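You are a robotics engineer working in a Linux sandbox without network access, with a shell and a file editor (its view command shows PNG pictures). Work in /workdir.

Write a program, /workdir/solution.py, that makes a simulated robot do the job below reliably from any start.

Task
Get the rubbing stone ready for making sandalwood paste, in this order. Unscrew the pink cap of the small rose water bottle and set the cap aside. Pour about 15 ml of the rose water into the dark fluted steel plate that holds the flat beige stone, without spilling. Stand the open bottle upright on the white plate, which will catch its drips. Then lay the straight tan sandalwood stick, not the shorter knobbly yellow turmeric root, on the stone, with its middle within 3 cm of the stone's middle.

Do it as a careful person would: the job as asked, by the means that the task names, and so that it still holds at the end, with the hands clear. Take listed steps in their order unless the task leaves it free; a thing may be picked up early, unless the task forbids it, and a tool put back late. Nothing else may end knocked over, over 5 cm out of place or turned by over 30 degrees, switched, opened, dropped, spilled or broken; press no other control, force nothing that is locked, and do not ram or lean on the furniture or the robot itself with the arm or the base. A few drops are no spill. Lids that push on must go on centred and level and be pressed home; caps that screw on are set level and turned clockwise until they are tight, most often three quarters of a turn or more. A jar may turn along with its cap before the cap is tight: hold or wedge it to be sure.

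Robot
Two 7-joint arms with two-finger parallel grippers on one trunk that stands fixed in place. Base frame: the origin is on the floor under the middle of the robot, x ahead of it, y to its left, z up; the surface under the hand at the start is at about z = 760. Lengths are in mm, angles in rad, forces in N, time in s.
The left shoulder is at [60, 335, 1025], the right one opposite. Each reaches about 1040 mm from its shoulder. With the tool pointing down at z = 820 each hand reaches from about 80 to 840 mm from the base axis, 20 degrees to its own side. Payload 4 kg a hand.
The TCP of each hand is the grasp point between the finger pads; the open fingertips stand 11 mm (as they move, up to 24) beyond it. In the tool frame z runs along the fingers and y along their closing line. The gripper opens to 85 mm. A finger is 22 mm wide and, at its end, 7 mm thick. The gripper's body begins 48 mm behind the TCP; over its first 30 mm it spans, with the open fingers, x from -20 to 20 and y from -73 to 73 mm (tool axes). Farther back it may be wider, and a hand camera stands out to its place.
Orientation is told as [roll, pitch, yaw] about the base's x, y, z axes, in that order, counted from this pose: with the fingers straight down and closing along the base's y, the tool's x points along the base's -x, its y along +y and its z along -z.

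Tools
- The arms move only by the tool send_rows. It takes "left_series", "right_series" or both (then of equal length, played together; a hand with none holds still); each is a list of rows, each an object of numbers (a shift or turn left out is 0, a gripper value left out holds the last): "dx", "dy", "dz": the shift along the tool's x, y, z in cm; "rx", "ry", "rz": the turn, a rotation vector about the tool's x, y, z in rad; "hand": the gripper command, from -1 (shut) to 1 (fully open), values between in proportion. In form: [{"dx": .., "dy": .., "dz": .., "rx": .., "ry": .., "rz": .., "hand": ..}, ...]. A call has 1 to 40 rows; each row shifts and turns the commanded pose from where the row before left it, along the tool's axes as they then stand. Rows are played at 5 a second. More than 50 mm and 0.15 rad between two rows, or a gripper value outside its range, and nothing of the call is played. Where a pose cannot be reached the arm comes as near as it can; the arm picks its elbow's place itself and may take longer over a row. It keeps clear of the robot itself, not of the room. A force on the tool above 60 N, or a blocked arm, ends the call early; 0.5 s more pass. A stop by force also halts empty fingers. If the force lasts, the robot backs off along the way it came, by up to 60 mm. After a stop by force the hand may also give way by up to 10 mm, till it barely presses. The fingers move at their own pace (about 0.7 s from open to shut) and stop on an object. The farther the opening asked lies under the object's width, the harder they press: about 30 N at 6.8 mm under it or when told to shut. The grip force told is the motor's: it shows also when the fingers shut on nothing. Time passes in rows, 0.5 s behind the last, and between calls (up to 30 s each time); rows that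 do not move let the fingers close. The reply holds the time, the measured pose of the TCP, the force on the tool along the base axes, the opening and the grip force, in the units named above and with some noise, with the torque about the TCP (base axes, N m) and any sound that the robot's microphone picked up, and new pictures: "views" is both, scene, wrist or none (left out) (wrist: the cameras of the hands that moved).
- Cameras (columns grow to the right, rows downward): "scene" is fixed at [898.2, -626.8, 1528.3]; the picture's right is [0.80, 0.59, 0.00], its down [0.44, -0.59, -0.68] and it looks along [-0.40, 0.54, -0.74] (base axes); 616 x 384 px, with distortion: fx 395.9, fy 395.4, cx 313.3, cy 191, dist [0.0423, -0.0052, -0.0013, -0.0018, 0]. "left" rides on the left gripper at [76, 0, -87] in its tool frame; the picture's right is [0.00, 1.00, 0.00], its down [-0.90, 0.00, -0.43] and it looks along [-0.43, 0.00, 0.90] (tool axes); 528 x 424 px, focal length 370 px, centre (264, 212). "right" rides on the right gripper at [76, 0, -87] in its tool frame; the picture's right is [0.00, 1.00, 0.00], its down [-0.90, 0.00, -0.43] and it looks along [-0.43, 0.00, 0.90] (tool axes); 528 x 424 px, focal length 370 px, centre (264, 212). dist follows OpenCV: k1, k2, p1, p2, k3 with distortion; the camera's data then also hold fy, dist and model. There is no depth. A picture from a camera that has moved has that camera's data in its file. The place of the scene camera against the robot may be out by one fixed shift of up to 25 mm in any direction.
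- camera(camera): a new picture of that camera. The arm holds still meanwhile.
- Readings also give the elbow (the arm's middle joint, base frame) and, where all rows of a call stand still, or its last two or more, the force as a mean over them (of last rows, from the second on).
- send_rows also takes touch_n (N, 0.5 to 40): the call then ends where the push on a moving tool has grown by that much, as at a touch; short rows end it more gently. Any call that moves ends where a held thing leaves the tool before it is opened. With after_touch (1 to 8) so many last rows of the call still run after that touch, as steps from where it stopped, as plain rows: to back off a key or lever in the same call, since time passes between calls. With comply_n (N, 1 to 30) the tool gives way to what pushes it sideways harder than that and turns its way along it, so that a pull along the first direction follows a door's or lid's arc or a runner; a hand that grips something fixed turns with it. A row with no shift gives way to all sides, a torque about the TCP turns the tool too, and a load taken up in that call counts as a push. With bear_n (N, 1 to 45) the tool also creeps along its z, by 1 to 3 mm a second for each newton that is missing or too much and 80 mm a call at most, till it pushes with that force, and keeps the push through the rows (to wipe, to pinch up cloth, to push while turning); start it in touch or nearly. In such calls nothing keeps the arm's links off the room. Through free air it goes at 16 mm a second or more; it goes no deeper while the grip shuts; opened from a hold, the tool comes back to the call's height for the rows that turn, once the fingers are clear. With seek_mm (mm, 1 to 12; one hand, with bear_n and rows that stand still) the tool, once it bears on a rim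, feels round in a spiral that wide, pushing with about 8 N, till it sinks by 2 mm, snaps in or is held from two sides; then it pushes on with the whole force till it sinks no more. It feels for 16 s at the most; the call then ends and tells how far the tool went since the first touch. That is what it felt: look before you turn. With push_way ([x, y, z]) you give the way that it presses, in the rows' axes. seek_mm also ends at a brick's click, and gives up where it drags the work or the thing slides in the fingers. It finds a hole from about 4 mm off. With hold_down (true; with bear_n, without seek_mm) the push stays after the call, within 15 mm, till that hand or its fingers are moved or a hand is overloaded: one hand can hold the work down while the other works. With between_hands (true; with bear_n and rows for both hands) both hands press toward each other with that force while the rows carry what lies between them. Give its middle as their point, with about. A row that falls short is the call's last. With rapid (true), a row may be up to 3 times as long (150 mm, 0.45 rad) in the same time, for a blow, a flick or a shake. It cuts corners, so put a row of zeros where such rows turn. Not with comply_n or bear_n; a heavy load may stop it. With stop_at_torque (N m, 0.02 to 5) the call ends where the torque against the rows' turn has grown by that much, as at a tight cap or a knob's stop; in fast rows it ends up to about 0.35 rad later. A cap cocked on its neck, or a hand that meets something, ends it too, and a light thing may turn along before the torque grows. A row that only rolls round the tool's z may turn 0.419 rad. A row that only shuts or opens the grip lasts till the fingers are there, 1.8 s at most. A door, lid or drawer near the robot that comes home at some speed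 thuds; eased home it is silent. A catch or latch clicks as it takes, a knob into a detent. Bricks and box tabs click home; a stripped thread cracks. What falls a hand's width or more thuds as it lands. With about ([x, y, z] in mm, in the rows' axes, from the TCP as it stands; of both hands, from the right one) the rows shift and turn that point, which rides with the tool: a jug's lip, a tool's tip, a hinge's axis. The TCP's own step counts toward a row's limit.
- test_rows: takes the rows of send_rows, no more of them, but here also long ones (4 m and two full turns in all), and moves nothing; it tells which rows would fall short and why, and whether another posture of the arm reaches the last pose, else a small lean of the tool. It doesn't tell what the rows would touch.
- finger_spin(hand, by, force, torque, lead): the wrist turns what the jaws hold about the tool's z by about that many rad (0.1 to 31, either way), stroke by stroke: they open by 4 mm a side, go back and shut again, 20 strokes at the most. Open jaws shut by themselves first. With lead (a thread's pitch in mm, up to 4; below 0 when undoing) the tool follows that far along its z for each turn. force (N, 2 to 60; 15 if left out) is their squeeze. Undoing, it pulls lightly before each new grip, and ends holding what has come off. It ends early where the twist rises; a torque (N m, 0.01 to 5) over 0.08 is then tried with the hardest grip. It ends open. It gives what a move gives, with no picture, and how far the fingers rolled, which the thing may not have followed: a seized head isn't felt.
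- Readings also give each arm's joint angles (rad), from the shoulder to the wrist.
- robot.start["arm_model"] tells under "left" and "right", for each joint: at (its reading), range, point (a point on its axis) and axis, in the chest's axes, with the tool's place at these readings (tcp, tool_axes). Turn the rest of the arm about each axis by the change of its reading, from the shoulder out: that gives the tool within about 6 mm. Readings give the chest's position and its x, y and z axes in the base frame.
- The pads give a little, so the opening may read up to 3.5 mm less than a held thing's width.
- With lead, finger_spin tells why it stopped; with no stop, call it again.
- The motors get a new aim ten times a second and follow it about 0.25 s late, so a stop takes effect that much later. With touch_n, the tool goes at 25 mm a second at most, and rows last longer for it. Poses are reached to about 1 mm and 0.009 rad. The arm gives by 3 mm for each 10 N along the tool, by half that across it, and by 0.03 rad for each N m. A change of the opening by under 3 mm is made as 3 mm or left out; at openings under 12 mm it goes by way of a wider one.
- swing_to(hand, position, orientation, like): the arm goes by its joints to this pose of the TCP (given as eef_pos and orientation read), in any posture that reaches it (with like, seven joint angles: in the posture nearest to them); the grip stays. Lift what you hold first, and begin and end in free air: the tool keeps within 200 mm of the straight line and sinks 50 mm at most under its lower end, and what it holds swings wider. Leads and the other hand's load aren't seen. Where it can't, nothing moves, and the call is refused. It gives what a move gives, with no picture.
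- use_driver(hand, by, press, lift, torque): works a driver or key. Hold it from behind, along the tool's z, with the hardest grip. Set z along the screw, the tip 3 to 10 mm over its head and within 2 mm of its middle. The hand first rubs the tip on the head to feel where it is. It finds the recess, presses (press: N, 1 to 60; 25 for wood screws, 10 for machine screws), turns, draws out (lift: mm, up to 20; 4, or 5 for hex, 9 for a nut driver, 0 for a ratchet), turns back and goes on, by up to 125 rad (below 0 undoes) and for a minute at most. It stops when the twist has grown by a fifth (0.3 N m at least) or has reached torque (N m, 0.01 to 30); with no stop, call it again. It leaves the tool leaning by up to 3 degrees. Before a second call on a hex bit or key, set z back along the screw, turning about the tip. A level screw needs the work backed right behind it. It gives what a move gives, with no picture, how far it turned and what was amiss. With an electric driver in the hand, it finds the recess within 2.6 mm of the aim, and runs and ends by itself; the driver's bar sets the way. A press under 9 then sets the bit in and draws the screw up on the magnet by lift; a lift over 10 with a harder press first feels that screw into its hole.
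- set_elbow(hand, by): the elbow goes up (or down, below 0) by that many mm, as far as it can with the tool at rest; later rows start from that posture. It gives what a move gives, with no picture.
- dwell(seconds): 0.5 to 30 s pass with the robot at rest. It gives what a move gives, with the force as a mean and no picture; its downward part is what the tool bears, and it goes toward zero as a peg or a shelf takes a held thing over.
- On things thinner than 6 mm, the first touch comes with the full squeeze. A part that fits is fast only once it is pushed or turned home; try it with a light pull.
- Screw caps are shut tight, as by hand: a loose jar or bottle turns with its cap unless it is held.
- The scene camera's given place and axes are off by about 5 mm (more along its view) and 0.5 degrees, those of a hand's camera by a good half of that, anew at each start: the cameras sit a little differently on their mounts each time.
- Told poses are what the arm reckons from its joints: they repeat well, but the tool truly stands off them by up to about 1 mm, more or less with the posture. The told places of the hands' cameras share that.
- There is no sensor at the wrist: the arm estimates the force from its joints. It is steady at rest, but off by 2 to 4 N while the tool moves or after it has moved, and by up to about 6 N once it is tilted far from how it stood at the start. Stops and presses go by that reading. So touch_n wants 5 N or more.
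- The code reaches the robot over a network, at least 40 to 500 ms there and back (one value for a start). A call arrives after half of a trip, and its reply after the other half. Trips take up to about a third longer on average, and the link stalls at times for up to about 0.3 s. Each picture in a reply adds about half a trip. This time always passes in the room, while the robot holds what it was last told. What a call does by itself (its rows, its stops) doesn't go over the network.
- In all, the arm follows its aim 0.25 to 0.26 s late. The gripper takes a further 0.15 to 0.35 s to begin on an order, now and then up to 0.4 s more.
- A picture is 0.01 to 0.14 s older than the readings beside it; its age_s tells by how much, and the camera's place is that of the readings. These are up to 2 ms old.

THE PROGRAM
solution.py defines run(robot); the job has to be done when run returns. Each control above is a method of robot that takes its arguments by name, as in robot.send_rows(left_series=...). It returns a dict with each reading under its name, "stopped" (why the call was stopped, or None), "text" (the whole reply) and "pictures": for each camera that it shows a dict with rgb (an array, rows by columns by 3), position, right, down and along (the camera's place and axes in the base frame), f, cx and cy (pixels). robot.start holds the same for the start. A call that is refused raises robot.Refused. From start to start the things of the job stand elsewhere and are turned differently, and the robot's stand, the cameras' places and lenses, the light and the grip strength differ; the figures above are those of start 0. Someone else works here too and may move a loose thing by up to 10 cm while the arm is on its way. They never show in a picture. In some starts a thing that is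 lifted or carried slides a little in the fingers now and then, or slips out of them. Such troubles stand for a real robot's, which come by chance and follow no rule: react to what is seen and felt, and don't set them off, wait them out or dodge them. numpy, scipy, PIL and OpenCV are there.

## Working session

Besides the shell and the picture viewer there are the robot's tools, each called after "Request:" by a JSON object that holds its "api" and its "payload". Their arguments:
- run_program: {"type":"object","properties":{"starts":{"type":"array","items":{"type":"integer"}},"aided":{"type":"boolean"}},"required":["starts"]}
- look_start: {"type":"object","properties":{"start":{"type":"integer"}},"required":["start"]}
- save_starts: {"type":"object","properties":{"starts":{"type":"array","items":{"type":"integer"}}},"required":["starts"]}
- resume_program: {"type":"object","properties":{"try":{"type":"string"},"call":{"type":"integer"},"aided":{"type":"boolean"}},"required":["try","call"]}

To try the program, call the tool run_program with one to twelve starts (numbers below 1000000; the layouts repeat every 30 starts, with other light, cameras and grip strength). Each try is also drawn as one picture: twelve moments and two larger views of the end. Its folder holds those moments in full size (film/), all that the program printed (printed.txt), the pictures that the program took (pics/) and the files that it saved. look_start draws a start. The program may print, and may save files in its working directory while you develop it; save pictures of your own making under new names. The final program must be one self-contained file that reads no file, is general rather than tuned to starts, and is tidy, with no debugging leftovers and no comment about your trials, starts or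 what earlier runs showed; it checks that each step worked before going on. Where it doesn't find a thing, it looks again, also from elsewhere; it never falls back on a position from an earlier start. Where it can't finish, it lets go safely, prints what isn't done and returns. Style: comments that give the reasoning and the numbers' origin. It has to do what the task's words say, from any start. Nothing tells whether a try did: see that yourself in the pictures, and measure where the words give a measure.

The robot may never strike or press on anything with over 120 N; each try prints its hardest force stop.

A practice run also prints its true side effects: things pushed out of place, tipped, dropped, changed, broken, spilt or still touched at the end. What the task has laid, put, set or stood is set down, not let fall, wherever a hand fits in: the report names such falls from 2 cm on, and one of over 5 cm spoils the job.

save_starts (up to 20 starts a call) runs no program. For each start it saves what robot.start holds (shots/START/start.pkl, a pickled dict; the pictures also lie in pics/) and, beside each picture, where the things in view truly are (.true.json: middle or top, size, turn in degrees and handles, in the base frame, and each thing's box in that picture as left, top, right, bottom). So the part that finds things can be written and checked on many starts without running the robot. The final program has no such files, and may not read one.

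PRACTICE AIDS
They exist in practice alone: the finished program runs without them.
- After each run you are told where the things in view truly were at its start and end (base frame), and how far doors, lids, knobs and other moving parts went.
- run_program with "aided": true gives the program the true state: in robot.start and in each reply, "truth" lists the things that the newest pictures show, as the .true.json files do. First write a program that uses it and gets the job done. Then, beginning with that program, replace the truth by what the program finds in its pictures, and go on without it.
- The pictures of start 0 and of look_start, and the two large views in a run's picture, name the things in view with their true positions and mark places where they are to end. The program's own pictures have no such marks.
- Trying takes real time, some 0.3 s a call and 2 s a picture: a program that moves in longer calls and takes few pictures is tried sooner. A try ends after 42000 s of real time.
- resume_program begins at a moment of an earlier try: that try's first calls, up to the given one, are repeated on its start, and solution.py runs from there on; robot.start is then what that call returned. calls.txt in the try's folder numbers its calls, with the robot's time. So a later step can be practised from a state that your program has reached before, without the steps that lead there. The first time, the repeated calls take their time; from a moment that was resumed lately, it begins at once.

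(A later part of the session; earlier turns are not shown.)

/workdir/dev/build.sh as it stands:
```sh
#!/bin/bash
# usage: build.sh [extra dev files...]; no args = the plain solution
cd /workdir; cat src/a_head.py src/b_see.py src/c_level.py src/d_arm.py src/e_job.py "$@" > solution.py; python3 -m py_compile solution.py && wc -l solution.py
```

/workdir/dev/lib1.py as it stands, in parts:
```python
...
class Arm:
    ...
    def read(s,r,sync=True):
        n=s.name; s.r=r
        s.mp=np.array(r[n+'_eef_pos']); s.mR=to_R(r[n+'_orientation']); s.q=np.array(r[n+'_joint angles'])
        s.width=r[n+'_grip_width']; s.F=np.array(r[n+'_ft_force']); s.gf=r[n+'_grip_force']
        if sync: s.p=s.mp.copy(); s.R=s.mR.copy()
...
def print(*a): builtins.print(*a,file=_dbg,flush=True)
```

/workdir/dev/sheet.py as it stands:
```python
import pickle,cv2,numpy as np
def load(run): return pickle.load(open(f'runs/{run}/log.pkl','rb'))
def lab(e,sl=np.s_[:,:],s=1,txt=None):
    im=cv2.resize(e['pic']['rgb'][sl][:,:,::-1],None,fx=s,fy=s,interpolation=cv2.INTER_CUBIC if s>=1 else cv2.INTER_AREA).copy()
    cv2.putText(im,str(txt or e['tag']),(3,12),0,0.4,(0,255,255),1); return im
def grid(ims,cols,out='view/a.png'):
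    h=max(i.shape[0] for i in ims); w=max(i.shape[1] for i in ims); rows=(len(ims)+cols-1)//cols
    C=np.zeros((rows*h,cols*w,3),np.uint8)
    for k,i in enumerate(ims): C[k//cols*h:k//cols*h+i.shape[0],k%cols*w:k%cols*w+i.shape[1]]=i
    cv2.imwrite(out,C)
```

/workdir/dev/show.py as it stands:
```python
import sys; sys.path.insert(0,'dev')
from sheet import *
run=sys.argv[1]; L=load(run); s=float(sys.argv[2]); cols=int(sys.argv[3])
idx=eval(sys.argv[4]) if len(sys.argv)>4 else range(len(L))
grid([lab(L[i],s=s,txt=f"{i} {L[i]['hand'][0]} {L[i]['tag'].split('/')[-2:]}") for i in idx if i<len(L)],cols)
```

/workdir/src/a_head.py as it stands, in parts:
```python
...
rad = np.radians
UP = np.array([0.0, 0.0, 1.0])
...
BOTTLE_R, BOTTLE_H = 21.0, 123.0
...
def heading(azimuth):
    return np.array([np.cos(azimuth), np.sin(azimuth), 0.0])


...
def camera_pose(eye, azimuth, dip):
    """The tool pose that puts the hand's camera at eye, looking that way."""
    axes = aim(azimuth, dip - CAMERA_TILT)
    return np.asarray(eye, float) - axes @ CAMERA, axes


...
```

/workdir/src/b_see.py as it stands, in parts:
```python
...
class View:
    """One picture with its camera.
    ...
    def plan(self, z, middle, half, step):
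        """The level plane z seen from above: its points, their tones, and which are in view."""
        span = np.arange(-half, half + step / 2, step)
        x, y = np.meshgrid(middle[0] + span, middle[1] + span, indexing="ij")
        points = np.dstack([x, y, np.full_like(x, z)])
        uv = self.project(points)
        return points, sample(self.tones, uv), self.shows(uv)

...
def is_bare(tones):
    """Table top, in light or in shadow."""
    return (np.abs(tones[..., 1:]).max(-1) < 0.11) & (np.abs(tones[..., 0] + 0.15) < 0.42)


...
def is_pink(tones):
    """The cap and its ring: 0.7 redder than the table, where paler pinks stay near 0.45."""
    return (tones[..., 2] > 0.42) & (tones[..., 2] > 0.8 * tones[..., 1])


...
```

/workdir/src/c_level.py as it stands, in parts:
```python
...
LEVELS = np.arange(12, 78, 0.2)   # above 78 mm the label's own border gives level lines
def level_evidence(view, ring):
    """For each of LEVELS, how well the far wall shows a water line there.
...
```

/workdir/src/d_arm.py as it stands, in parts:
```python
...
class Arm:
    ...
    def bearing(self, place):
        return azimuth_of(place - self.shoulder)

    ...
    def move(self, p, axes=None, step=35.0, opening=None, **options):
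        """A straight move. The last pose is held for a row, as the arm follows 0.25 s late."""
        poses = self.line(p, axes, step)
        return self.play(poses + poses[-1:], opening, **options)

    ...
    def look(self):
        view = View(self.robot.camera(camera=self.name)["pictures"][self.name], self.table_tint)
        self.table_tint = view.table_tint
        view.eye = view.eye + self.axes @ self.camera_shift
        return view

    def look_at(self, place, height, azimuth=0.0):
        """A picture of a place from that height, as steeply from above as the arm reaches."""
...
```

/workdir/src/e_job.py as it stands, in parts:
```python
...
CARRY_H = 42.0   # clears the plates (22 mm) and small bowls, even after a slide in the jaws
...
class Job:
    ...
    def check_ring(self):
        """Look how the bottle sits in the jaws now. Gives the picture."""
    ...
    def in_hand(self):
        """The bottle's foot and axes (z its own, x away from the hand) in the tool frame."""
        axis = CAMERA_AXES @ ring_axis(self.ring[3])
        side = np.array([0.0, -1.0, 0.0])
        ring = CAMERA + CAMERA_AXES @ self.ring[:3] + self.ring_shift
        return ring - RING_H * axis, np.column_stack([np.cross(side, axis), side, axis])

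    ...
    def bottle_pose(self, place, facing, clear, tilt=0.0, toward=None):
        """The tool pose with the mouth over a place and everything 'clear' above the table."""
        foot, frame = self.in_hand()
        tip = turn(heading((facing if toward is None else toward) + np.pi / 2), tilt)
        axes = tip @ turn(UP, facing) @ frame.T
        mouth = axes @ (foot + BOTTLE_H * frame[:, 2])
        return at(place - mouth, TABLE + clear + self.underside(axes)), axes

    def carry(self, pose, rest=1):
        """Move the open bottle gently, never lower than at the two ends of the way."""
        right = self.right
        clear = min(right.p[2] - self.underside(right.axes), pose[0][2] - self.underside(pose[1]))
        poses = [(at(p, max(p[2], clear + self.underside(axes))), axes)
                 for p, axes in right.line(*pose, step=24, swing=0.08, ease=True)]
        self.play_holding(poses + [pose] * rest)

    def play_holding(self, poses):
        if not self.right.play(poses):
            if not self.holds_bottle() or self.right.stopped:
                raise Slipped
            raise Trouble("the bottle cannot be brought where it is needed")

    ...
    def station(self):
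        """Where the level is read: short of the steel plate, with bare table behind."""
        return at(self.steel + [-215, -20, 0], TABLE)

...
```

Request:
{"api": "run_program", "payload": {"starts": [0], "aided": true}}

```text
start 0: the program ran to its end; ended at 290 s after 119 calls; force stops 0; side effects: none; picture: runs/013_start0/film.png
truly, at the start (base frame, mm): rose water bottle middle [626.0, 113.0, 821.0], turned -29.0 degrees; fluted steel plate middle [775.0, 199.0, 771.0], turned -90.0 degrees; side plate middle [523.0, -346.0, 770.0], turned 84.0 degrees; sandalwood stick middle [845.0, 17.0, 768.0], turned 0.0 degrees; rubbing stone top [768.0, 191.0, 775.0], turned -90.0 degrees; lid middle [626.0, 113.0, 878.0], turned -29.0 degrees; face-pack spatula middle [745.0, -136.0, 764.0], turned 7.0 degrees; small steel bowl middle [745.0, -55.0, 775.0], turned -90.0 degrees; teaspoon middle [755.0, -185.0, 767.0], turned -4.0 degrees; lid middle [800.0, -270.0, 800.0], turned -90.0 degrees; little glass jar middle [800.0, -270.0, 781.0], turned -90.0 degrees; right table drawer middle [577.0, -115.0, 645.0], slid to 0.0 (shut 0.0, open 300.0); sponge middle [760.0, -430.0, 776.0]
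truly, at the end (base frame, mm): rose water bottle middle [525.0, -344.0, 828.0], turned -49.0 degrees; fluted steel plate middle [775.0, 199.0, 771.0], turned -90.0 degrees; side plate middle [523.0, -346.0, 770.0], turned 84.0 degrees; sandalwood stick middle [845.0, 17.0, 768.0], turned 0.0 degrees; rubbing stone top [768.0, 191.0, 775.0], turned -90.0 degrees; lid middle [482.0, 401.0, 768.0], turned 180.0 degrees; almond middle [695.0, 414.0, 764.0], turned -50.0 degrees
truly, parts that move: right table drawer slides from 0 (shut) to 300 (open) mm: 0 at the start, 0 to 0 on the way, 0 at the end
Tilted to 85.0 degrees: level 51.1 -> 47.2 mm, 4.8 ml poured.
Tilted to 86.9 degrees: level 47.2 -> 42.2 mm, 11.1 ml poured.
Tilted to 87.7 degrees: level 42.2 -> 38.7 mm, 15.6 ml poured.
Stopped: Trouble('the bottle does not stand on the white plate'). Not done: stand the bottle on the white plate; lay the stick on the stone.
```

```bash
cd /workdir; grep -v " ok " runs/013_start0/dbg.txt | grep -v " pic " | cut -c1-220 | paste -sd' ' | sed 's/  */ /g'; grep -E "lower|put_down|cap|stand_bottle" runs/013_start0/dbg.txt | grep -v " pic " | cut -c1-175; python3 dev/show.py 013_start0 0.45 8
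```

```text
 find_white_plate -> [ 523.8 -346.8 780. ] find_steel_plate -> [777.9 198.7 782. ] find_pink -> [626.4 114.2 760. ] find_pink -> [628.3 115.5 760. ] find_pink -> [628.2 116.3 760. ] find_pink -> [627.6 115.8 760. ] find_pink -> [627.4 116.1 760. ] find_pink -> [628.7 112.7 760. ] find_pink -> [625.1 111.3 760. ] spin ['fingers rolled: -6.458', 'strokes: 3', 'stopped: it has come off its thread and is still held'] fit_ring -> [-0.4 -2.7 85.4 39.5] 126.9 l set_cap_aside NO [480.6 400.3 784.4] e [-0.3 0.4 5.4] w 26.5 F [1.1, 0.0, 1.9] q [-0.8 1. -1.1 1.9 1.1 1. -1. ] ["stopped in row 9 (left hand): the force on the tool changed by as much as was asked; the find_pink -> [482.4 400.4 760. ] fit_ring -> [-0.4 -2.6 85.5 39.5] fit_ring -> [-0.4 -2.7 85.8 39.7] fit_ring -> [-0.4 -2.6 86. 39.9] read_level -> 51.072784022359755 find_steel_plate -> [775.7 200.4 782. ] fit_ring -> [-0.4 -2.6 85.6 39.8] fit_ring -> [-0.4 -2.6 85.1 39.4] find_steel_plate -> [775.6 199.8 782. ] fit_ring -> [-0.4 -2.6 85.6 39.8] fit_ring -> [-0.4 -2.7 85.7 39.7] fit_ring -> [-0.4 -2.6 85.8 39.9] read_level -> 47.216576774684164 find_steel_plate -> [775.4 201.1 782. ] fit_ring -> [-0.4 -2.6 85.6 39.8] fit_ring -> [-0.4 -2.6 85.1 39.3] find_steel_plate -> [775.7 199.5 782. ] fit_ring -> [-0.4 -2.6 85.6 39.8] fit_ring -> [-0.4 -2.6 85.8 39.7] fit_ring -> [-0.4 -2.6 85.8 39.9] read_level -> 42.208095954343634 find_steel_plate -> [775.9 200.5 782. ] fit_ring -> [-0.4 -2.5 85.6 39.8] fit_ring -> [-0.4 -2.5 85.2 39.3] find_steel_plate -> [775.7 200.1 782. ] fit_ring -> [-0.4 -2.5 85.6 39.8] fit_ring -> [-0.4 -2.6 85.7 39.7] fit_ring -> [-0.4 -2.6 85.8 39.9] read_level -> 38.67029578297372 fit_ring -> [-0.4 -2.6 86.1 39.7] find_white_plate -> [ 525.2 -344.4 780. ] fit_ring -> [-0.4 -2.6 85.8 39.9] fit_ring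 -> [-0.4 -2.6 85.8 39.9] 280.4 r stand_bottle/put_down NO [ 525. -343.8 831. ] e [ 0.1 -0.5 5.2] w 41.2 F [0.2, 0.5, 2.4] q [-0.4 1.1 0.4 2.1 1.4 -1.7 0. ] ["stopped in row 8 (right hand): the force on the tool changed by as much as was fit_ring -> [-0.4 -2.7 85.8 39.7] find_white_plate -> [ 524. -342. 780.] find_pink -> None
  60.3 l open_bottle/unscrew_cap/locate_cap ok [ 626.1  115.4 1048.4] e [-1.3 -0.7 -1.6] w 55.2 F [0.4, 0.3, 0.4] q [ 0.7  0.9  1.1  0.7 -0.8  1.8  0.3] 
  61.5 l open_bottle/unscrew_cap/locate_cap ok [ 625.9  115.6 1048.8] e [-0.2  0.2  0.4] w 55.2 F [-0.2, -0.1, -0.2] q [ 0.7  0.9  1.1  0.7 -0.8  1.8  0.3] 
  65.3 l open_bottle/unscrew_cap/locate_cap ok [627.9 116.7 984.6] e [ 0.5  0.6 -0.4] w 55.2 F [-0.2, -0.7, 1.5] q [ 0.7  0.8  0.8  0.9 -0.6  1.6  1.9] 
  69.6 l open_bottle/unscrew_cap/locate_cap ok [627.6 116.5 984.5] e [-0.3 -0.2 -0.1] w 55.2 F [0.0, -1.2, 0.9] q [ 0.7  0.9  1.1  0.9 -0.8  1.6  0.4] 
  73.4 l open_bottle/unscrew_cap/locate_cap ok [627.4 116.2 984.2] e [ 0.   0.1 -0.8] w 55.2 F [1.0, 0.2, 0.5] q [ 0.8  1.   1.3  0.9 -1.   1.7 -1.1] 
  77.7 l open_bottle/unscrew_cap/locate_cap ok [627.1 112.5 950.5] e [0.2 0.5 0.5] w 44.4 F [-0.2, 0.0, 0.5] q [ 0.8  1.   1.1  1.  -0.8  1.6  0.4] 
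  80.9 l open_bottle/unscrew_cap ok [626.8 111.9 894.8] e [-0.1 -0.1 -0.2] w 44.4 F [-0.2, -0.9, 2.3] q [ 0.8  1.   1.1  1.1 -0.8  1.4  0.5] 
  83.0 l open_bottle/unscrew_cap ok [626.9 112.2 895.2] e [0.1 0.3 0.4] w 26.5 F [0.1, -0.5, 2.0] q [ 0.8  1.   1.1  1.1 -0.8  1.4  0.5] 
 112.3 l open_bottle/unscrew_cap ok [626.9 111.7 944.5] e [0.4 0.1 0. ] w 26.5 F [0.8, -0.1, -1.1] q [ 0.8  1.   1.2  1.  -0.9  1.6 -2.8] 
 113.4 r open_bottle/unscrew_cap/check_open ok [626.2 113.1 824.8] e [-0.3  0.3  0.2] w 41.2 F [0.6, 0.2, 2.0] q [ 0.3  1.1 -0.1  1.7  0.9 -1.1 -0.2] 
 116.9 l set_cap_aside ok [626.6 112.1 943.7] e [-0.3  0.4 -0.8] w 26.5 F [-0.3, 1.0, 0.0] q [-0.   1.  -1.1  1.   0.9  1.6 -0.9] 
 120.5 l set_cap_aside ok [479.4 399.3 943.7] e [-0.6 -0.7  0. ] w 26.5 F [1.1, -0.5, 0.7] q [-0.9  0.8 -1.4  1.7  0.8  1.3 -0.7] 
 122.7 l set_cap_aside ok [480.1 399.9 815.8] e [ 0.1 -0.1  0.8] w 26.5 F [0.5, 0.5, 0.4] q [-0.9  1.  -1.2  1.9  1.   1.1 -0.9] 
 124.3 l set_cap_aside ok [480.9 399.9 799.4] e [ 0.8  0.  -0.6] w 26.5 F [-0.5, 0.8, 1.9] q [-0.8  1.  -1.1  1.9  1.1  1.  -0.9] 
 126.9 l set_cap_aside NO [480.6 400.3 784.4] e [-0.3  0.4  5.4] w 26.5 F [1.1, 0.0, 1.9] q [-0.8  1.  -1.1  1.9  1.1  1.  -1. ] ["stopped in row 9 (left hand): the force on t
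 128.5 l set_cap_aside ok [480.7 400.4 784.4] e [0.1 0.1 0. ] w 50.4 F [1.2, 0.1, 1.6] q [-0.8  1.  -1.1  1.9  1.1  1.  -1. ] 
 130.3 l set_cap_aside ok [479.8 399.2 889.8] e [-0.2 -0.8 -0.2] w 50.4 F [-0.7, -0.2, 0.0] q [-0.9  0.8 -1.3  1.8  0.9  1.2 -0.8] 
 260.8 l stand_bottle ok [ 419.5  380.8 1099. ] e [-0.5  0.8 -1. ] w 85.1 F [1.9, -0.6, 1.3] q [-1.6  0.5 -2.   1.8  0.7  1.3 -0.5] 
 270.6 r stand_bottle/carry/play_holding ok [ 439.3 -437.7  899.7] e [ 0.1  0.3 -0.1] w 41.2 F [1.3, -1.0, 1.3] q [-0.5  0.8  0.8  2.2  1.8 -1.7 -0.2] 
 273.9 r put_down/carry/play_holding ok [ 524.2 -342.5  866.8] e [-0.7  0.6 -0. ] w 41.2 F [0.6, 0.3, 0.9] q [-0.4  1.   0.5  2.2  1.5 -1.7 -0. ] 
 275.9 r put_down/carry/play_holding ok [ 525.  -343.4  854. ] e [ 0.1 -0.3  0.2] w 41.2 F [0.8, 0.3, 1.5] q [-0.4  1.1  0.4  2.2  1.5 -1.7  0. ] 
 277.9 r put_down/carry/play_holding ok [ 524.9 -343.3  845.6] e [ 0.  -0.2 -0.2] w 41.2 F [0.9, 0.3, 1.1] q [-0.4  1.1  0.4  2.1  1.5 -1.7  0. ] 
 280.4 r stand_bottle/put_down NO [ 525.  -343.8  831. ] e [ 0.1 -0.5  5.2] w 41.2 F [0.2, 0.5, 2.4] q [-0.4  1.1  0.4  2.1  1.4 -1.7  0. ] ["stopped in row 8 (right hand): th
 282.7 r stand_bottle ok [ 525.1 -343.6  831.2] e [0.1 0.2 0.2] w 85.1 F [-0.3, 0.5, 2.6] q [-0.4  1.1  0.4  2.1  1.4 -1.7  0. ] 
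 284.5 r stand_bottle ok [ 487.3 -384.   845.9] e [-0.7  0.2 -0.3] w 85.1 F [0.3, 0.6, 1.3] q [-0.6  1.1  0.4  2.1  1.6 -1.7  0.1] 
 286.2 r stand_bottle ok [ 463.8 -410.6  910.8] e [ 0.1 -0.7 -0.1] w 85.1 F [0.9, -0.6, 2.1] q [-0.6  0.9  0.5  2.2  1.8 -1.7 -0.1] 
 288.2 r stand_bottle/back_off ok [ 462.9 -410.   990.2] e [-0.9  0.6  0.2] w 85.1 F [1.1, -0.2, 1.5] q [-0.6  0.7  0.6  2.2  1.8 -1.8 -0.3] 
 290.2 r stand_bottle ok [ 399.7 -401.3 1079.2] e [-0.3 -1.3 -0.8] w 85.1 F [0.2, -1.4, 0.8] q [-0.6  0.5  0.5  1.8  2.2 -1.9 -0.6] 
```

View /workdir/view/a.png

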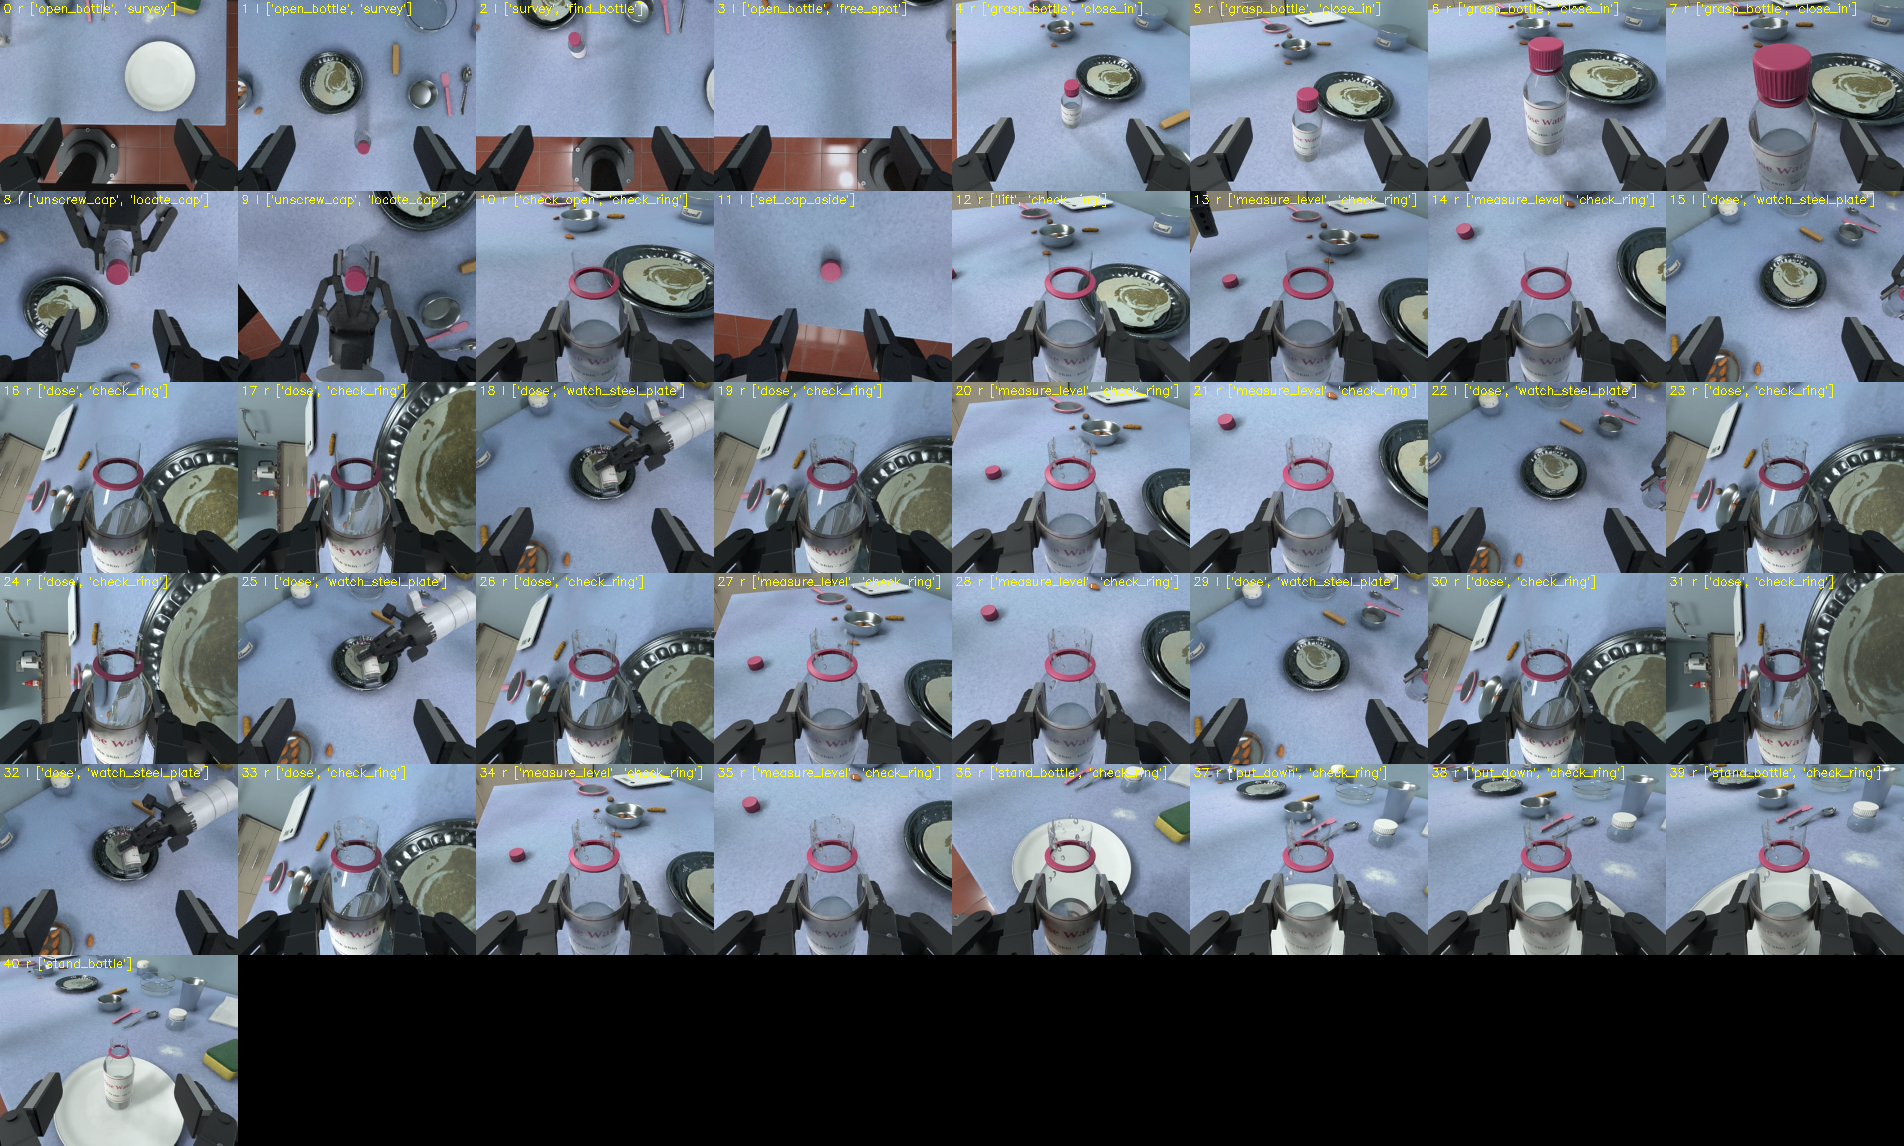

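```bash
cd /workdir; cat > dev/v1.py <<'E'
import sys; sys.path.insert(0,'dev')
from sheet import *
exec(open('src/a_head.py').read()+open('src/b_see.py').read())
L=load('013_start0'); tint=View(L[0]['pic']).table_tint
v=View(L[40]['pic'],tint); m=is_pink(v.tones)
a=lab(L[40],np.s_[160:260,210:320],5); b=cv2.resize(cv2.applyColorMap(np.clip(v.tones[160:260,210:320,2]*300,0,255).astype(np.uint8),cv2.COLORMAP_TURBO),None,fx=5,fy=5,interpolation=0)
grid([a,b,lab(L[35],np.s_[100:400,120:450],1.66),lab(L[15],np.s_[120:320,160:380],2.5),lab(L[29],np.s_[120:320,160:380],2.5),lab(L[32],np.s_[120:320,160:380],2.5)],3)
E
python3 dev/v1.py
```

```text
(no output)
```

View /workdir/view/a.png

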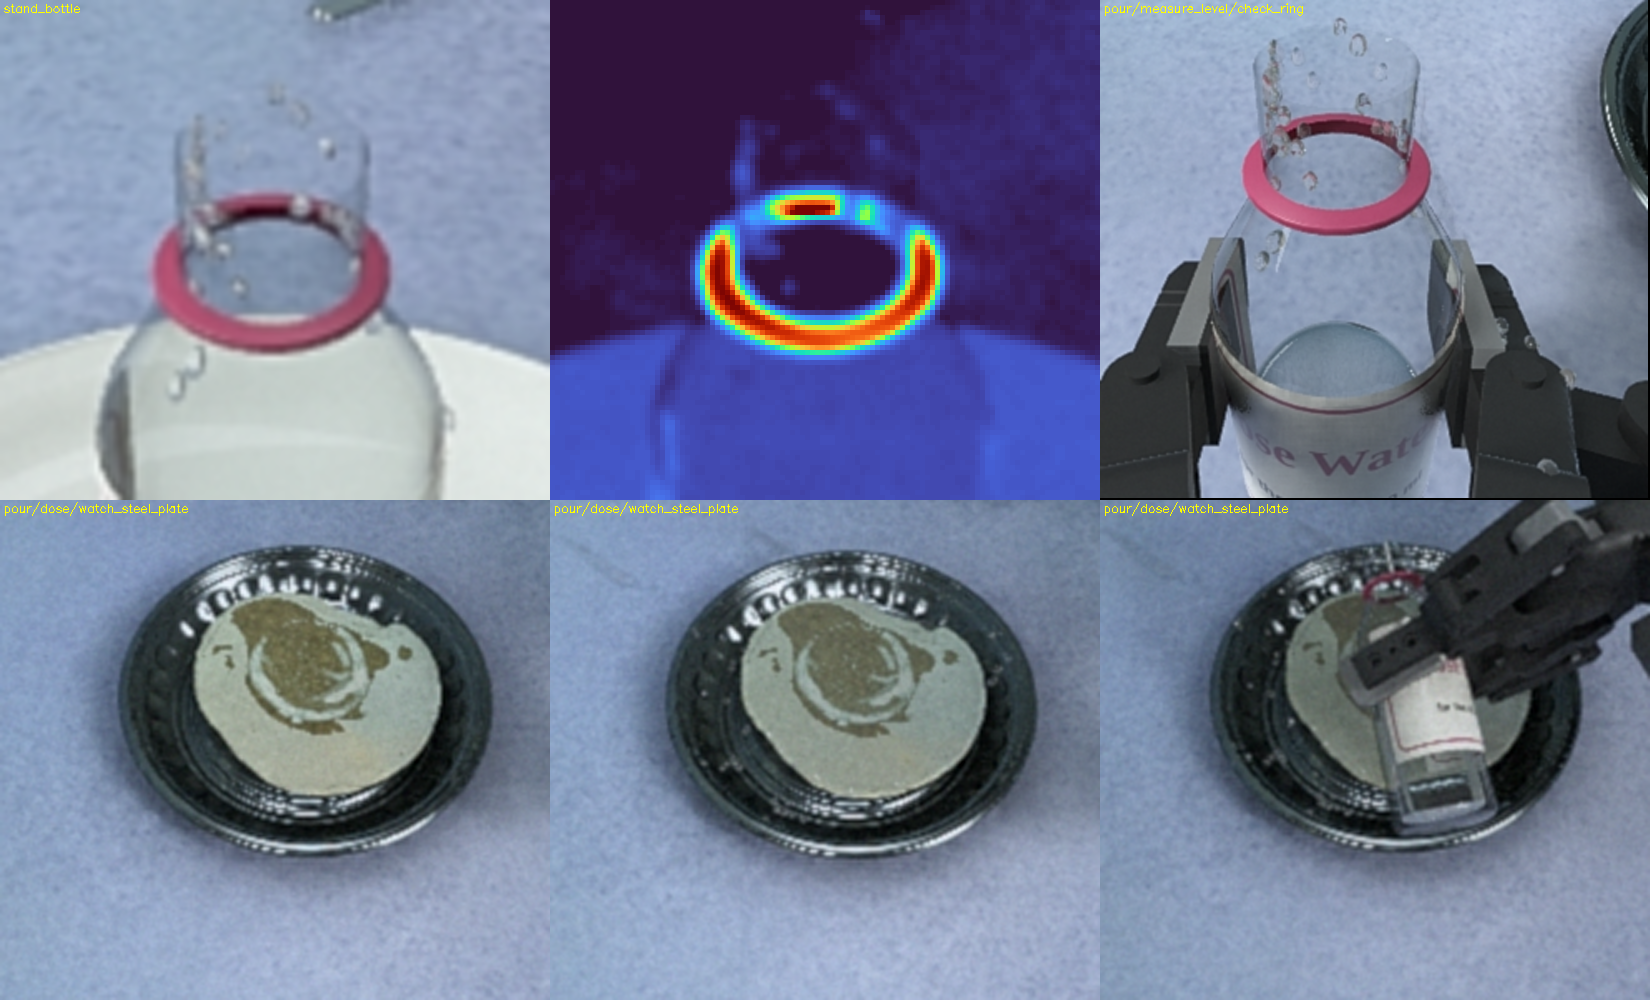

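```bash
cd /workdir; sed -n 55,72p runs/013_start0/calls.txt | cut -c1-150; grep -E "dose|measure" runs/013_start0/dbg.txt | head -22 | cut -c1-150; cat > dev/x1.py <<'E'
_X=dict(ahead=25,clear=30,psi=70,side=0)
exec(open('/workdir/dev/xp.py').read()) if False else None
def _exp(robot):
    robot.start.setdefault('arm_model',{h:dict(axis=[[0,0,s]]*7,tool_axes=[[0,0,-1]]*3) for h,s in(('left',-1),('right',1))})
    job=Job(robot); job.steel=np.array([775.,199,782]); job.bottle=np.array([626.,113,760])
    job.right.table_tint=np.array([-0.265,-0.112]); job.ring_shift=np.array([-0.5,0,-2.]); job.check_ring()
    def pour_pose(tilt):
        toward=job.right.bearing(job.steel)-rad(75)+rad(70-_X['psi'])
        clear=np.interp(tilt,rad([55,70]),[CARRY_H,_X['clear']])
        return job.bottle_pose(job.steel+_X['ahead']*heading(toward)+_X['side']*heading(toward+np.pi/2),toward+rad(_X['psi']),clear,tilt,toward)
    job.carry(pour_pose(rad(50))); job.play_holding([pour_pose(t) for t in np.linspace(rad(50),rad(80),14)])
    p,a=pour_pose(rad(88)); foot,fr=job.in_hand(); print(_X,'mouth',p+a@(foot+BOTTLE_H*fr[:,2]))
    for k in range(3):
        job.play_holding([pour_pose(t) for t in np.linspace(rad(83+4.5*k),rad(87.5+4.5*k),35)])
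        if k==1: job.left.look() if False else None
    job.play_holding([pour_pose(t) for t in np.linspace(rad(96.5),rad(50),20)])
    job.carry(job.bottle_pose(job.station(),rad(70),CARRY_H,rad(22)),rest=5); v=job.check_ring(); e=level_evidence(v,job.ring); print('level',LEVELS[e.argmax()],e.max())
    job.left.look_at(job.steel,330)
_run=_exp
E
dev/build.sh dev/trace.py dev/x1.py
```

```text
55 144.4 s send_rows
56 144.8 s camera
57 150.5 s send_rows
58 150.8 s camera
59 154.2 s send_rows
60 154.5 s camera
61 155.8 s send_rows
62 156.2 s camera
63 157.8 s send_rows
64 166.6 s send_rows
65 169.8 s send_rows
66 170.1 s camera
67 176.7 s send_rows
68 177.1 s camera
69 180.8 s send_rows
70 181.2 s camera
71 182.5 s send_rows
72 182.8 s camera
 136.4 r measure_level/carry/play_holding ok [562.5 180.1 866.8] e [ 0.3  0.3 -0. ] w 41.2 F [0.9, -2.2, 0.6] q [ 0.4  1.  -0.2  1.8  0.8 -1.  -0.1] 
       pic 13 right pour/measure_level/check_ring
 140.6 r measure_level/carry/play_holding ok [554.3 159.  870.1] e [-0.4 -0.3  0.4] w 41.2 F [-0.1, -0.6, 0.1] q [ 0.4  0.8 -0.2  1.7  1.2 -0.4 -0.6] 
       pic 14 right pour/measure_level/check_ring
 144.4 l pour/dose/watch_steel_plate ok [ 649.9  383.8 1038.3] e [ 1.1 -0.1 -0.8] w 85.1 F [-0.9, 2.7, 0.9] q [-1.1  1.4 -1.9  1.5  1.   1.   0.5] 
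       pic 15 left pour/dose/watch_steel_plate
 150.5 r dose/carry/play_holding ok [761.  213.  860.7] e [ 0.4 -0.7  0.4] w 41.2 F [-0.4, -0.2, 0.6] q [ 0.4  1.2 -0.3  1.2  0.6 -0.3 -1.1] 
       pic 16 right pour/dose/check_ring
 154.2 r pour/dose/play_holding ok [751.9 220.8 829.6] e [ 0.1  0.2 -0.5] w 41.2 F [0.2, -1.1, 0.3] q [ 0.1  1.5 -1.   1.   1.  -0.  -1.2] 
       pic 17 right pour/dose/check_ring
 155.8 l pour/dose/watch_steel_plate ok [ 646.   385.7 1038.9] e [-0.6  0.1 -0.2] w 85.1 F [-0.6, 1.4, 0.6] q [-1.2  1.4 -1.9  1.6  1.   1.   0.5] 
       pic 18 left pour/dose/watch_steel_plate
 157.8 r dose/carry/play_holding ok [751.8 219.7 830.9] e [ 0.1 -0.3  0.8] w 41.2 F [1.1, -0.6, -0.1] q [ 0.1  1.5 -1.   1.1  1.  -0.  -1.2] 
 166.6 r pour/dose/play_holding ok [754.1 218.4 838.3] e [ 0.3 -0.  -0.4] w 41.2 F [0.7, -1.3, 0.7] q [ 0.2  1.3 -0.7  1.1  0.9 -0.2 -1.2] 
 169.8 r dose/carry/play_holding ok [760.1 213.  860.1] e [-0.4 -0.1 -0.2] w 41.2 F [-0.6, -0.1, -0.4] q [ 0.4  1.2 -0.3  1.2  0.6 -0.3 -1.1] 
       pic 19 right pour/dose/check_ring
 176.7 r measure_level/carry/play_holding ok [559.9 181.2 866.4] e [ 0.   0.3 -0.4] w 41.2 F [1.2, -2.2, 0.3] q [ 0.5  1.   0.   1.8  0.8 -1.1 -0.2] 
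       pic 20 right pour/measure_level/check_ring
 180.8 r measure_level/carry/play_holding ok [552.5 160.2 869.7] e [ 0.1 -0.2  0. ] w 41.2 F [1.4, -1.1, 0.0] q [ 0.6  0.8  0.   1.7  1.2 -0.6 -0.7] 
       pic 21 right pour/measure_level/check_ring
 182.5 l pour/dose/watch_steel_plate ok [ 646.5  385.  1039.8] e [0.  0.1 0.7] w 85.1 F [-1.3, 0.9, 0.8] q [-1.2  1.4 -1.9  1.6  1.   1.   0.5] 
       pic 22 left pour/dose/watch_steel_plate
1108 solution.py
```

Request:
{"api": "resume_program", "payload": {"try": "013_start0", "call": 53}}

```text
start 0: the program ran to its end; ended at 189 s after 11 calls; force stops 0; side effects: spilled 19 ml or g; rose water is still touched; something was spilt; picture: runs/014_start0/film.png
truly, at the start (base frame, mm): rose water bottle middle [626.0, 113.0, 821.0], turned -29.0 degrees; fluted steel plate middle [775.0, 199.0, 771.0], turned -90.0 degrees; side plate middle [523.0, -346.0, 770.0], turned 84.0 degrees; sandalwood stick middle [845.0, 17.0, 768.0], turned 0.0 degrees; rubbing stone top [768.0, 191.0, 775.0], turned -90.0 degrees; lid middle [626.0, 113.0, 878.0], turned -29.0 degrees; face-pack spatula middle [745.0, -136.0, 764.0], turned 7.0 degrees; small steel bowl middle [745.0, -55.0, 775.0], turned -90.0 degrees; teaspoon middle [755.0, -185.0, 767.0], turned -4.0 degrees; lid middle [800.0, -270.0, 800.0], turned -90.0 degrees; little glass jar middle [800.0, -270.0, 781.0], turned -90.0 degrees; right table drawer middle [577.0, -115.0, 645.0], slid to 0.0 (shut 0.0, open 300.0); sponge middle [760.0, -430.0, 776.0]
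truly, at the end (base frame, mm): rose water bottle middle [553.0, 158.0, 867.0], turned -26.0 degrees; fluted steel plate middle [775.0, 199.0, 771.0], turned -90.0 degrees; side plate middle [523.0, -346.0, 770.0], turned 84.0 degrees; sandalwood stick middle [845.0, 17.0, 768.0], turned 0.0 degrees; rubbing stone top [768.0, 191.0, 775.0], turned -90.0 degrees; rubbing stone middle [775.0, 192.0, 769.0], turned -90.0 degrees; lid middle [482.0, 401.0, 768.0], turned 180.0 degrees; small steel bowl middle [745.0, -55.0, 775.0], turned -90.0 degrees; almond middle [695.0, 414.0, 764.0], turned -50.0 degrees; wide steel bowl middle [745.0, 475.0, 776.0], turned -90.0 degrees; face-pack spatula middle [745.0, -136.0, 764.0], turned 7.0 degrees; turmeric root middle [865.0, 500.0, 767.0], turned -25.0 degrees; glass bowl middle [977.0, -64.0, 788.0], turned -90.0 degrees; dial middle [1115.0, 130.0, 808.0], turned to 0.0 degrees (shut 0.0, open 355.0); teaspoon middle [755.0, -185.0, 767.0], turned -4.0 degrees; kitchen timer middle [1115.0, 130.0, 777.0], turned -100.0 degrees
truly, parts that move: right table drawer slides from 0 (shut) to 300 (open) mm: 0 at the start, 0 to 0 on the way, 0 at the end; left table drawer slides from 0 (shut) to 300 (open) mm: 0 at the start, 0 to 0 on the way, 0 at the end; dial turns from 0 (shut) to 355 (open) degrees: 0 at the start, 0 to 0 on the way, 0 at the end
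{'ahead': 25, 'clear': 30, 'psi': 70, 'side': 0} mouth [794.6 183.5 835.3]
level 13.599999999999994 0.6511597614888764
```

```bash
cd /workdir; ls runs/014_start0 runs/014_start0/film; cat > dev/v1.py <<'E'
import sys,glob; sys.path.insert(0,'dev')
from sheet import *
L=load('014_start0')
ims=[lab(L[-1],s=1.7),lab(L[-2],s=1.7)]
grid(ims,2)
E
python3 dev/v1.py
```

```text
runs/014_start0:
calls.txt
dbg.txt
film
film.png
log.pkl
pics
printed.txt
solution.py

runs/014_start0/film:
00_0s.png
01_12s.png
02_27s.png
03_50s.png
04_61s.png
05_78s.png
06_83s.png
07_117s.png
08_132s.png
09_150s.png
10_179s.png
11_189s.png
```

View /workdir/view/a.png

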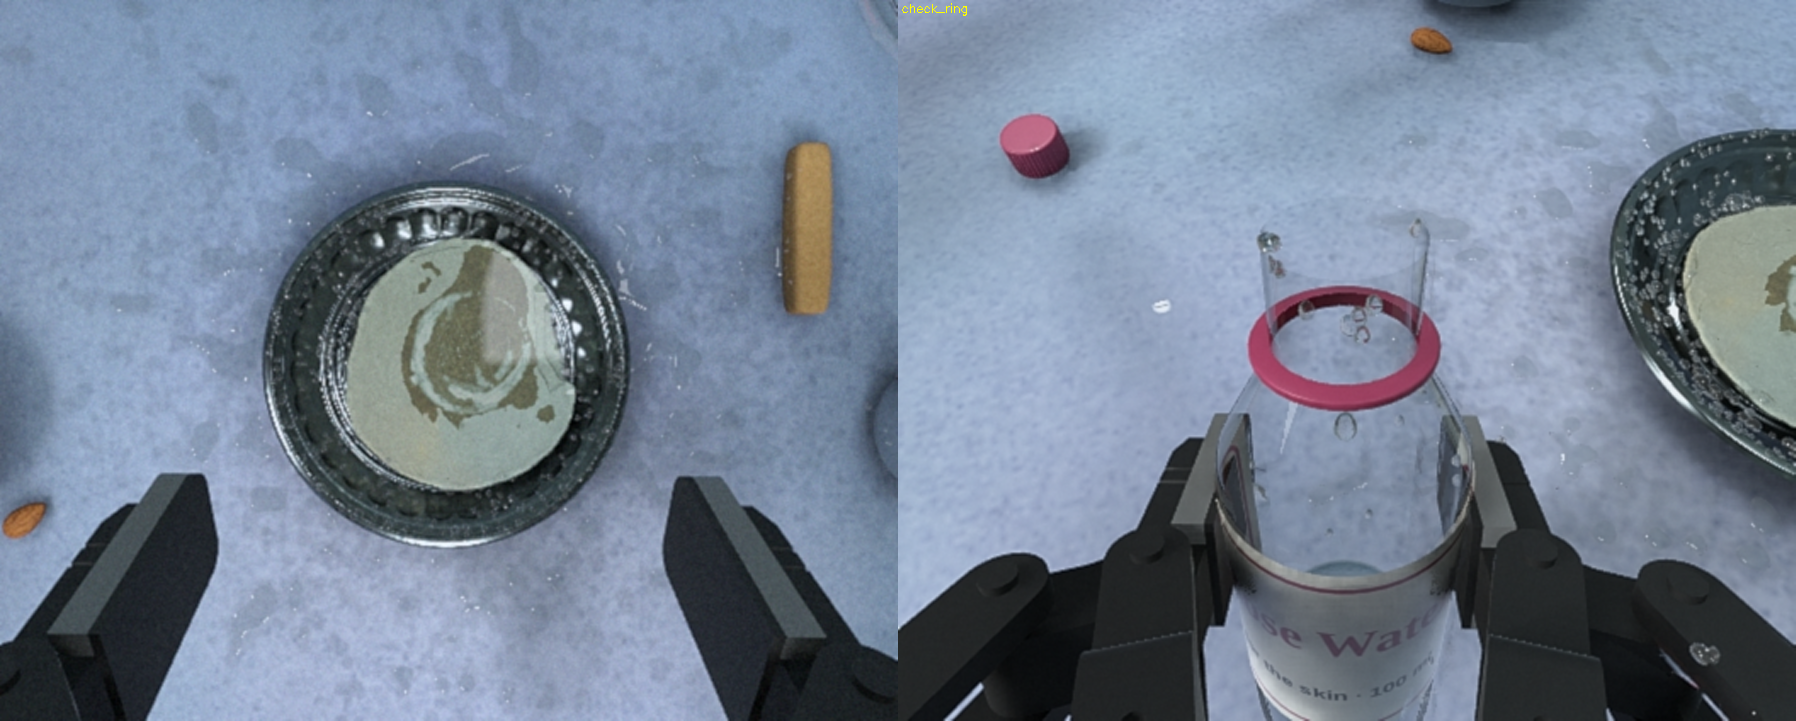

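```bash
cd /workdir; cat > dev/x0.py <<'E'
def _setup(robot):
    robot.start.setdefault('arm_model',{h:dict(axis=[[0,0,s]]*7,tool_axes=[[0,0,-1]]*3) for h,s in(('left',-1),('right',1))})
    job=Job(robot); job.steel=np.array([775.,199,782]); job.bottle=np.array([626.,113,760])
    job.right.table_tint=np.array([-0.265,-0.112]); job.ring_shift=np.array([-0.5,0,-2.]); job.check_ring()
    return job
def _level(job):
    job.carry(job.bottle_pose(job.station(),rad(70),CARRY_H,rad(22)),rest=5); v=job.check_ring(); e=level_evidence(v,job.ring); print('level',round(LEVELS[e.argmax()],1),round(e.max(),2))
def _mouth(job,pose):
    p,a=pose; foot,fr=job.in_hand(); return p+a@(foot+BOTTLE_H*fr[:,2])
E
cat > dev/x1.py <<'E'
_X=dict(ahead=25,clear=30,psi=70,side=0)
def _exp(robot):
    job=_setup(robot)
    def pour_pose(tilt):
        toward=job.right.bearing(job.steel)-rad(75)+rad(70-_X['psi'])
        clear=np.interp(tilt,rad([55,70]),[CARRY_H,_X['clear']])
        return job.bottle_pose(job.steel+_X['ahead']*heading(toward)+_X['side']*heading(toward+np.pi/2),toward+rad(_X['psi']),clear,tilt,toward)
    job.left.look_at(job.steel,330)
    job.left.move(*camera_pose([770,400,1050],rad(-85),rad(45)))
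    job.carry(pour_pose(rad(50))); job.play_holding([pour_pose(t) for t in np.linspace(rad(50),rad(80),14)])
    job.left.move(*camera_pose([790,385,880],rad(-90),rad(35)))
    for k in range(4):
        job.play_holding([pour_pose(t) for t in np.linspace(rad(82+1.5*k),rad(83.5+1.5*k),8)])
        for i in range(3): job.left.look()
    job.play_holding([pour_pose(t) for t in np.linspace(rad(88),rad(50),20)])
    job.left.move(job.left.p+UP*150)
    _level(job)
    job.left.look_at(job.steel,330)
_run=_exp
E
dev/build.sh dev/trace.py dev/x0.py dev/x1.py
```

```text
1117 solution.py
```

Request:
{"api": "resume_program", "payload": {"try": "013_start0", "call": 53}}

```text
start 0: the program ran to its end; ended at 194 s after 29 calls; force stops 0; side effects: rose water is still touched; picture: runs/015_start0/film.png
truly, at the start (base frame, mm): rose water bottle middle [626.0, 113.0, 821.0], turned -29.0 degrees; fluted steel plate middle [775.0, 199.0, 771.0], turned -90.0 degrees; side plate middle [523.0, -346.0, 770.0], turned 84.0 degrees; sandalwood stick middle [845.0, 17.0, 768.0], turned 0.0 degrees; rubbing stone top [768.0, 191.0, 775.0], turned -90.0 degrees; lid middle [626.0, 113.0, 878.0], turned -29.0 degrees; face-pack spatula middle [745.0, -136.0, 764.0], turned 7.0 degrees; small steel bowl middle [745.0, -55.0, 775.0], turned -90.0 degrees; teaspoon middle [755.0, -185.0, 767.0], turned -4.0 degrees; lid middle [800.0, -270.0, 800.0], turned -90.0 degrees; little glass jar middle [800.0, -270.0, 781.0], turned -90.0 degrees; right table drawer middle [577.0, -115.0, 645.0], slid to 0.0 (shut 0.0, open 300.0); sponge middle [760.0, -430.0, 776.0]
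truly, at the end (base frame, mm): rose water bottle middle [553.0, 157.0, 866.0], turned -26.0 degrees; fluted steel plate middle [775.0, 199.0, 771.0], turned -90.0 degrees; side plate middle [523.0, -346.0, 770.0], turned 84.0 degrees; sandalwood stick middle [845.0, 17.0, 768.0], turned 0.0 degrees; rubbing stone top [768.0, 191.0, 775.0], turned -90.0 degrees; rubbing stone middle [775.0, 192.0, 769.0], turned -90.0 degrees; lid middle [482.0, 401.0, 768.0], turned 180.0 degrees; small steel bowl middle [745.0, -55.0, 775.0], turned -90.0 degrees; almond middle [695.0, 414.0, 764.0], turned -50.0 degrees; wide steel bowl middle [745.0, 475.0, 776.0], turned -90.0 degrees; face-pack spatula middle [745.0, -136.0, 764.0], turned 7.0 degrees; turmeric root middle [865.0, 500.0, 767.0], turned -25.0 degrees; glass bowl middle [977.0, -64.0, 788.0], turned -90.0 degrees; dial middle [1115.0, 130.0, 808.0], turned to 0.0 degrees (shut 0.0, open 355.0); teaspoon middle [755.0, -185.0, 767.0], turned -4.0 degrees; kitchen timer middle [1115.0, 130.0, 777.0], turned -100.0 degrees
truly, parts that move: right table drawer slides from 0 (shut) to 300 (open) mm: 0 at the start, 0 to 0 on the way, 0 at the end; left table drawer slides from 0 (shut) to 300 (open) mm: 0 at the start, 0 to 0 on the way, 0 at the end; dial turns from 0 (shut) to 355 (open) degrees: 0 at the start, 0 to 0 on the way, 0 at the end
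level 37.2 0.87
```

```bash
cd /workdir; cat > dev/wet.py <<'E'
import sys; sys.path.insert(0,'dev')
from sheet import *
exec(open('src/a_head.py').read()+open('src/b_see.py').read())
def wet(e0,e1,mid=(775,199),half=230):
    out=[]
    for e in(e0,e1):
        v=View(e['pic']); P,t,seen=v.plan(760,np.array(mid),half,0.8); out.append((t[...,0],seen,is_bare(t)))
    d=cv2.GaussianBlur(out[1][0]-out[0][0],(0,0),2.0); ok=out[0][1]&out[1][1]&ndimage.binary_erosion(out[0][2]&out[1][2],iterations=5)&(np.linalg.norm(P[...,:2]-mid,axis=2)>96)
    d=d-np.median(d[ok]); bg=cv2.GaussianBlur(np.clip(d,-0.02,0.02)*ok,(0,0),40)/(cv2.GaussianBlur(ok*1.0,(0,0),40)+1e-6); d=d-bg
    area=((d<-0.035)&ok).sum()*0.64
    im=np.clip(128+d*1000,0,255).astype(np.uint8); im[~ok]=200
    return cv2.cvtColor(im[::-1,::-1],cv2.COLOR_GRAY2BGR),area
if __name__=='__main__':
    L=load(sys.argv[1]); im,a=wet(L[int(sys.argv[2])],L[int(sys.argv[3])]); print('wet area',a)
    ims=[lab(e,np.s_[60:340,100:440],1.35,txt=i) for i,e in enumerate(L) if 3<=i<=13]+[cv2.resize(im,(378,378))]
    grid(ims,4)
E
python3 dev/wet.py 015_start0 1 -1
```

```text
wet area 625.28
```

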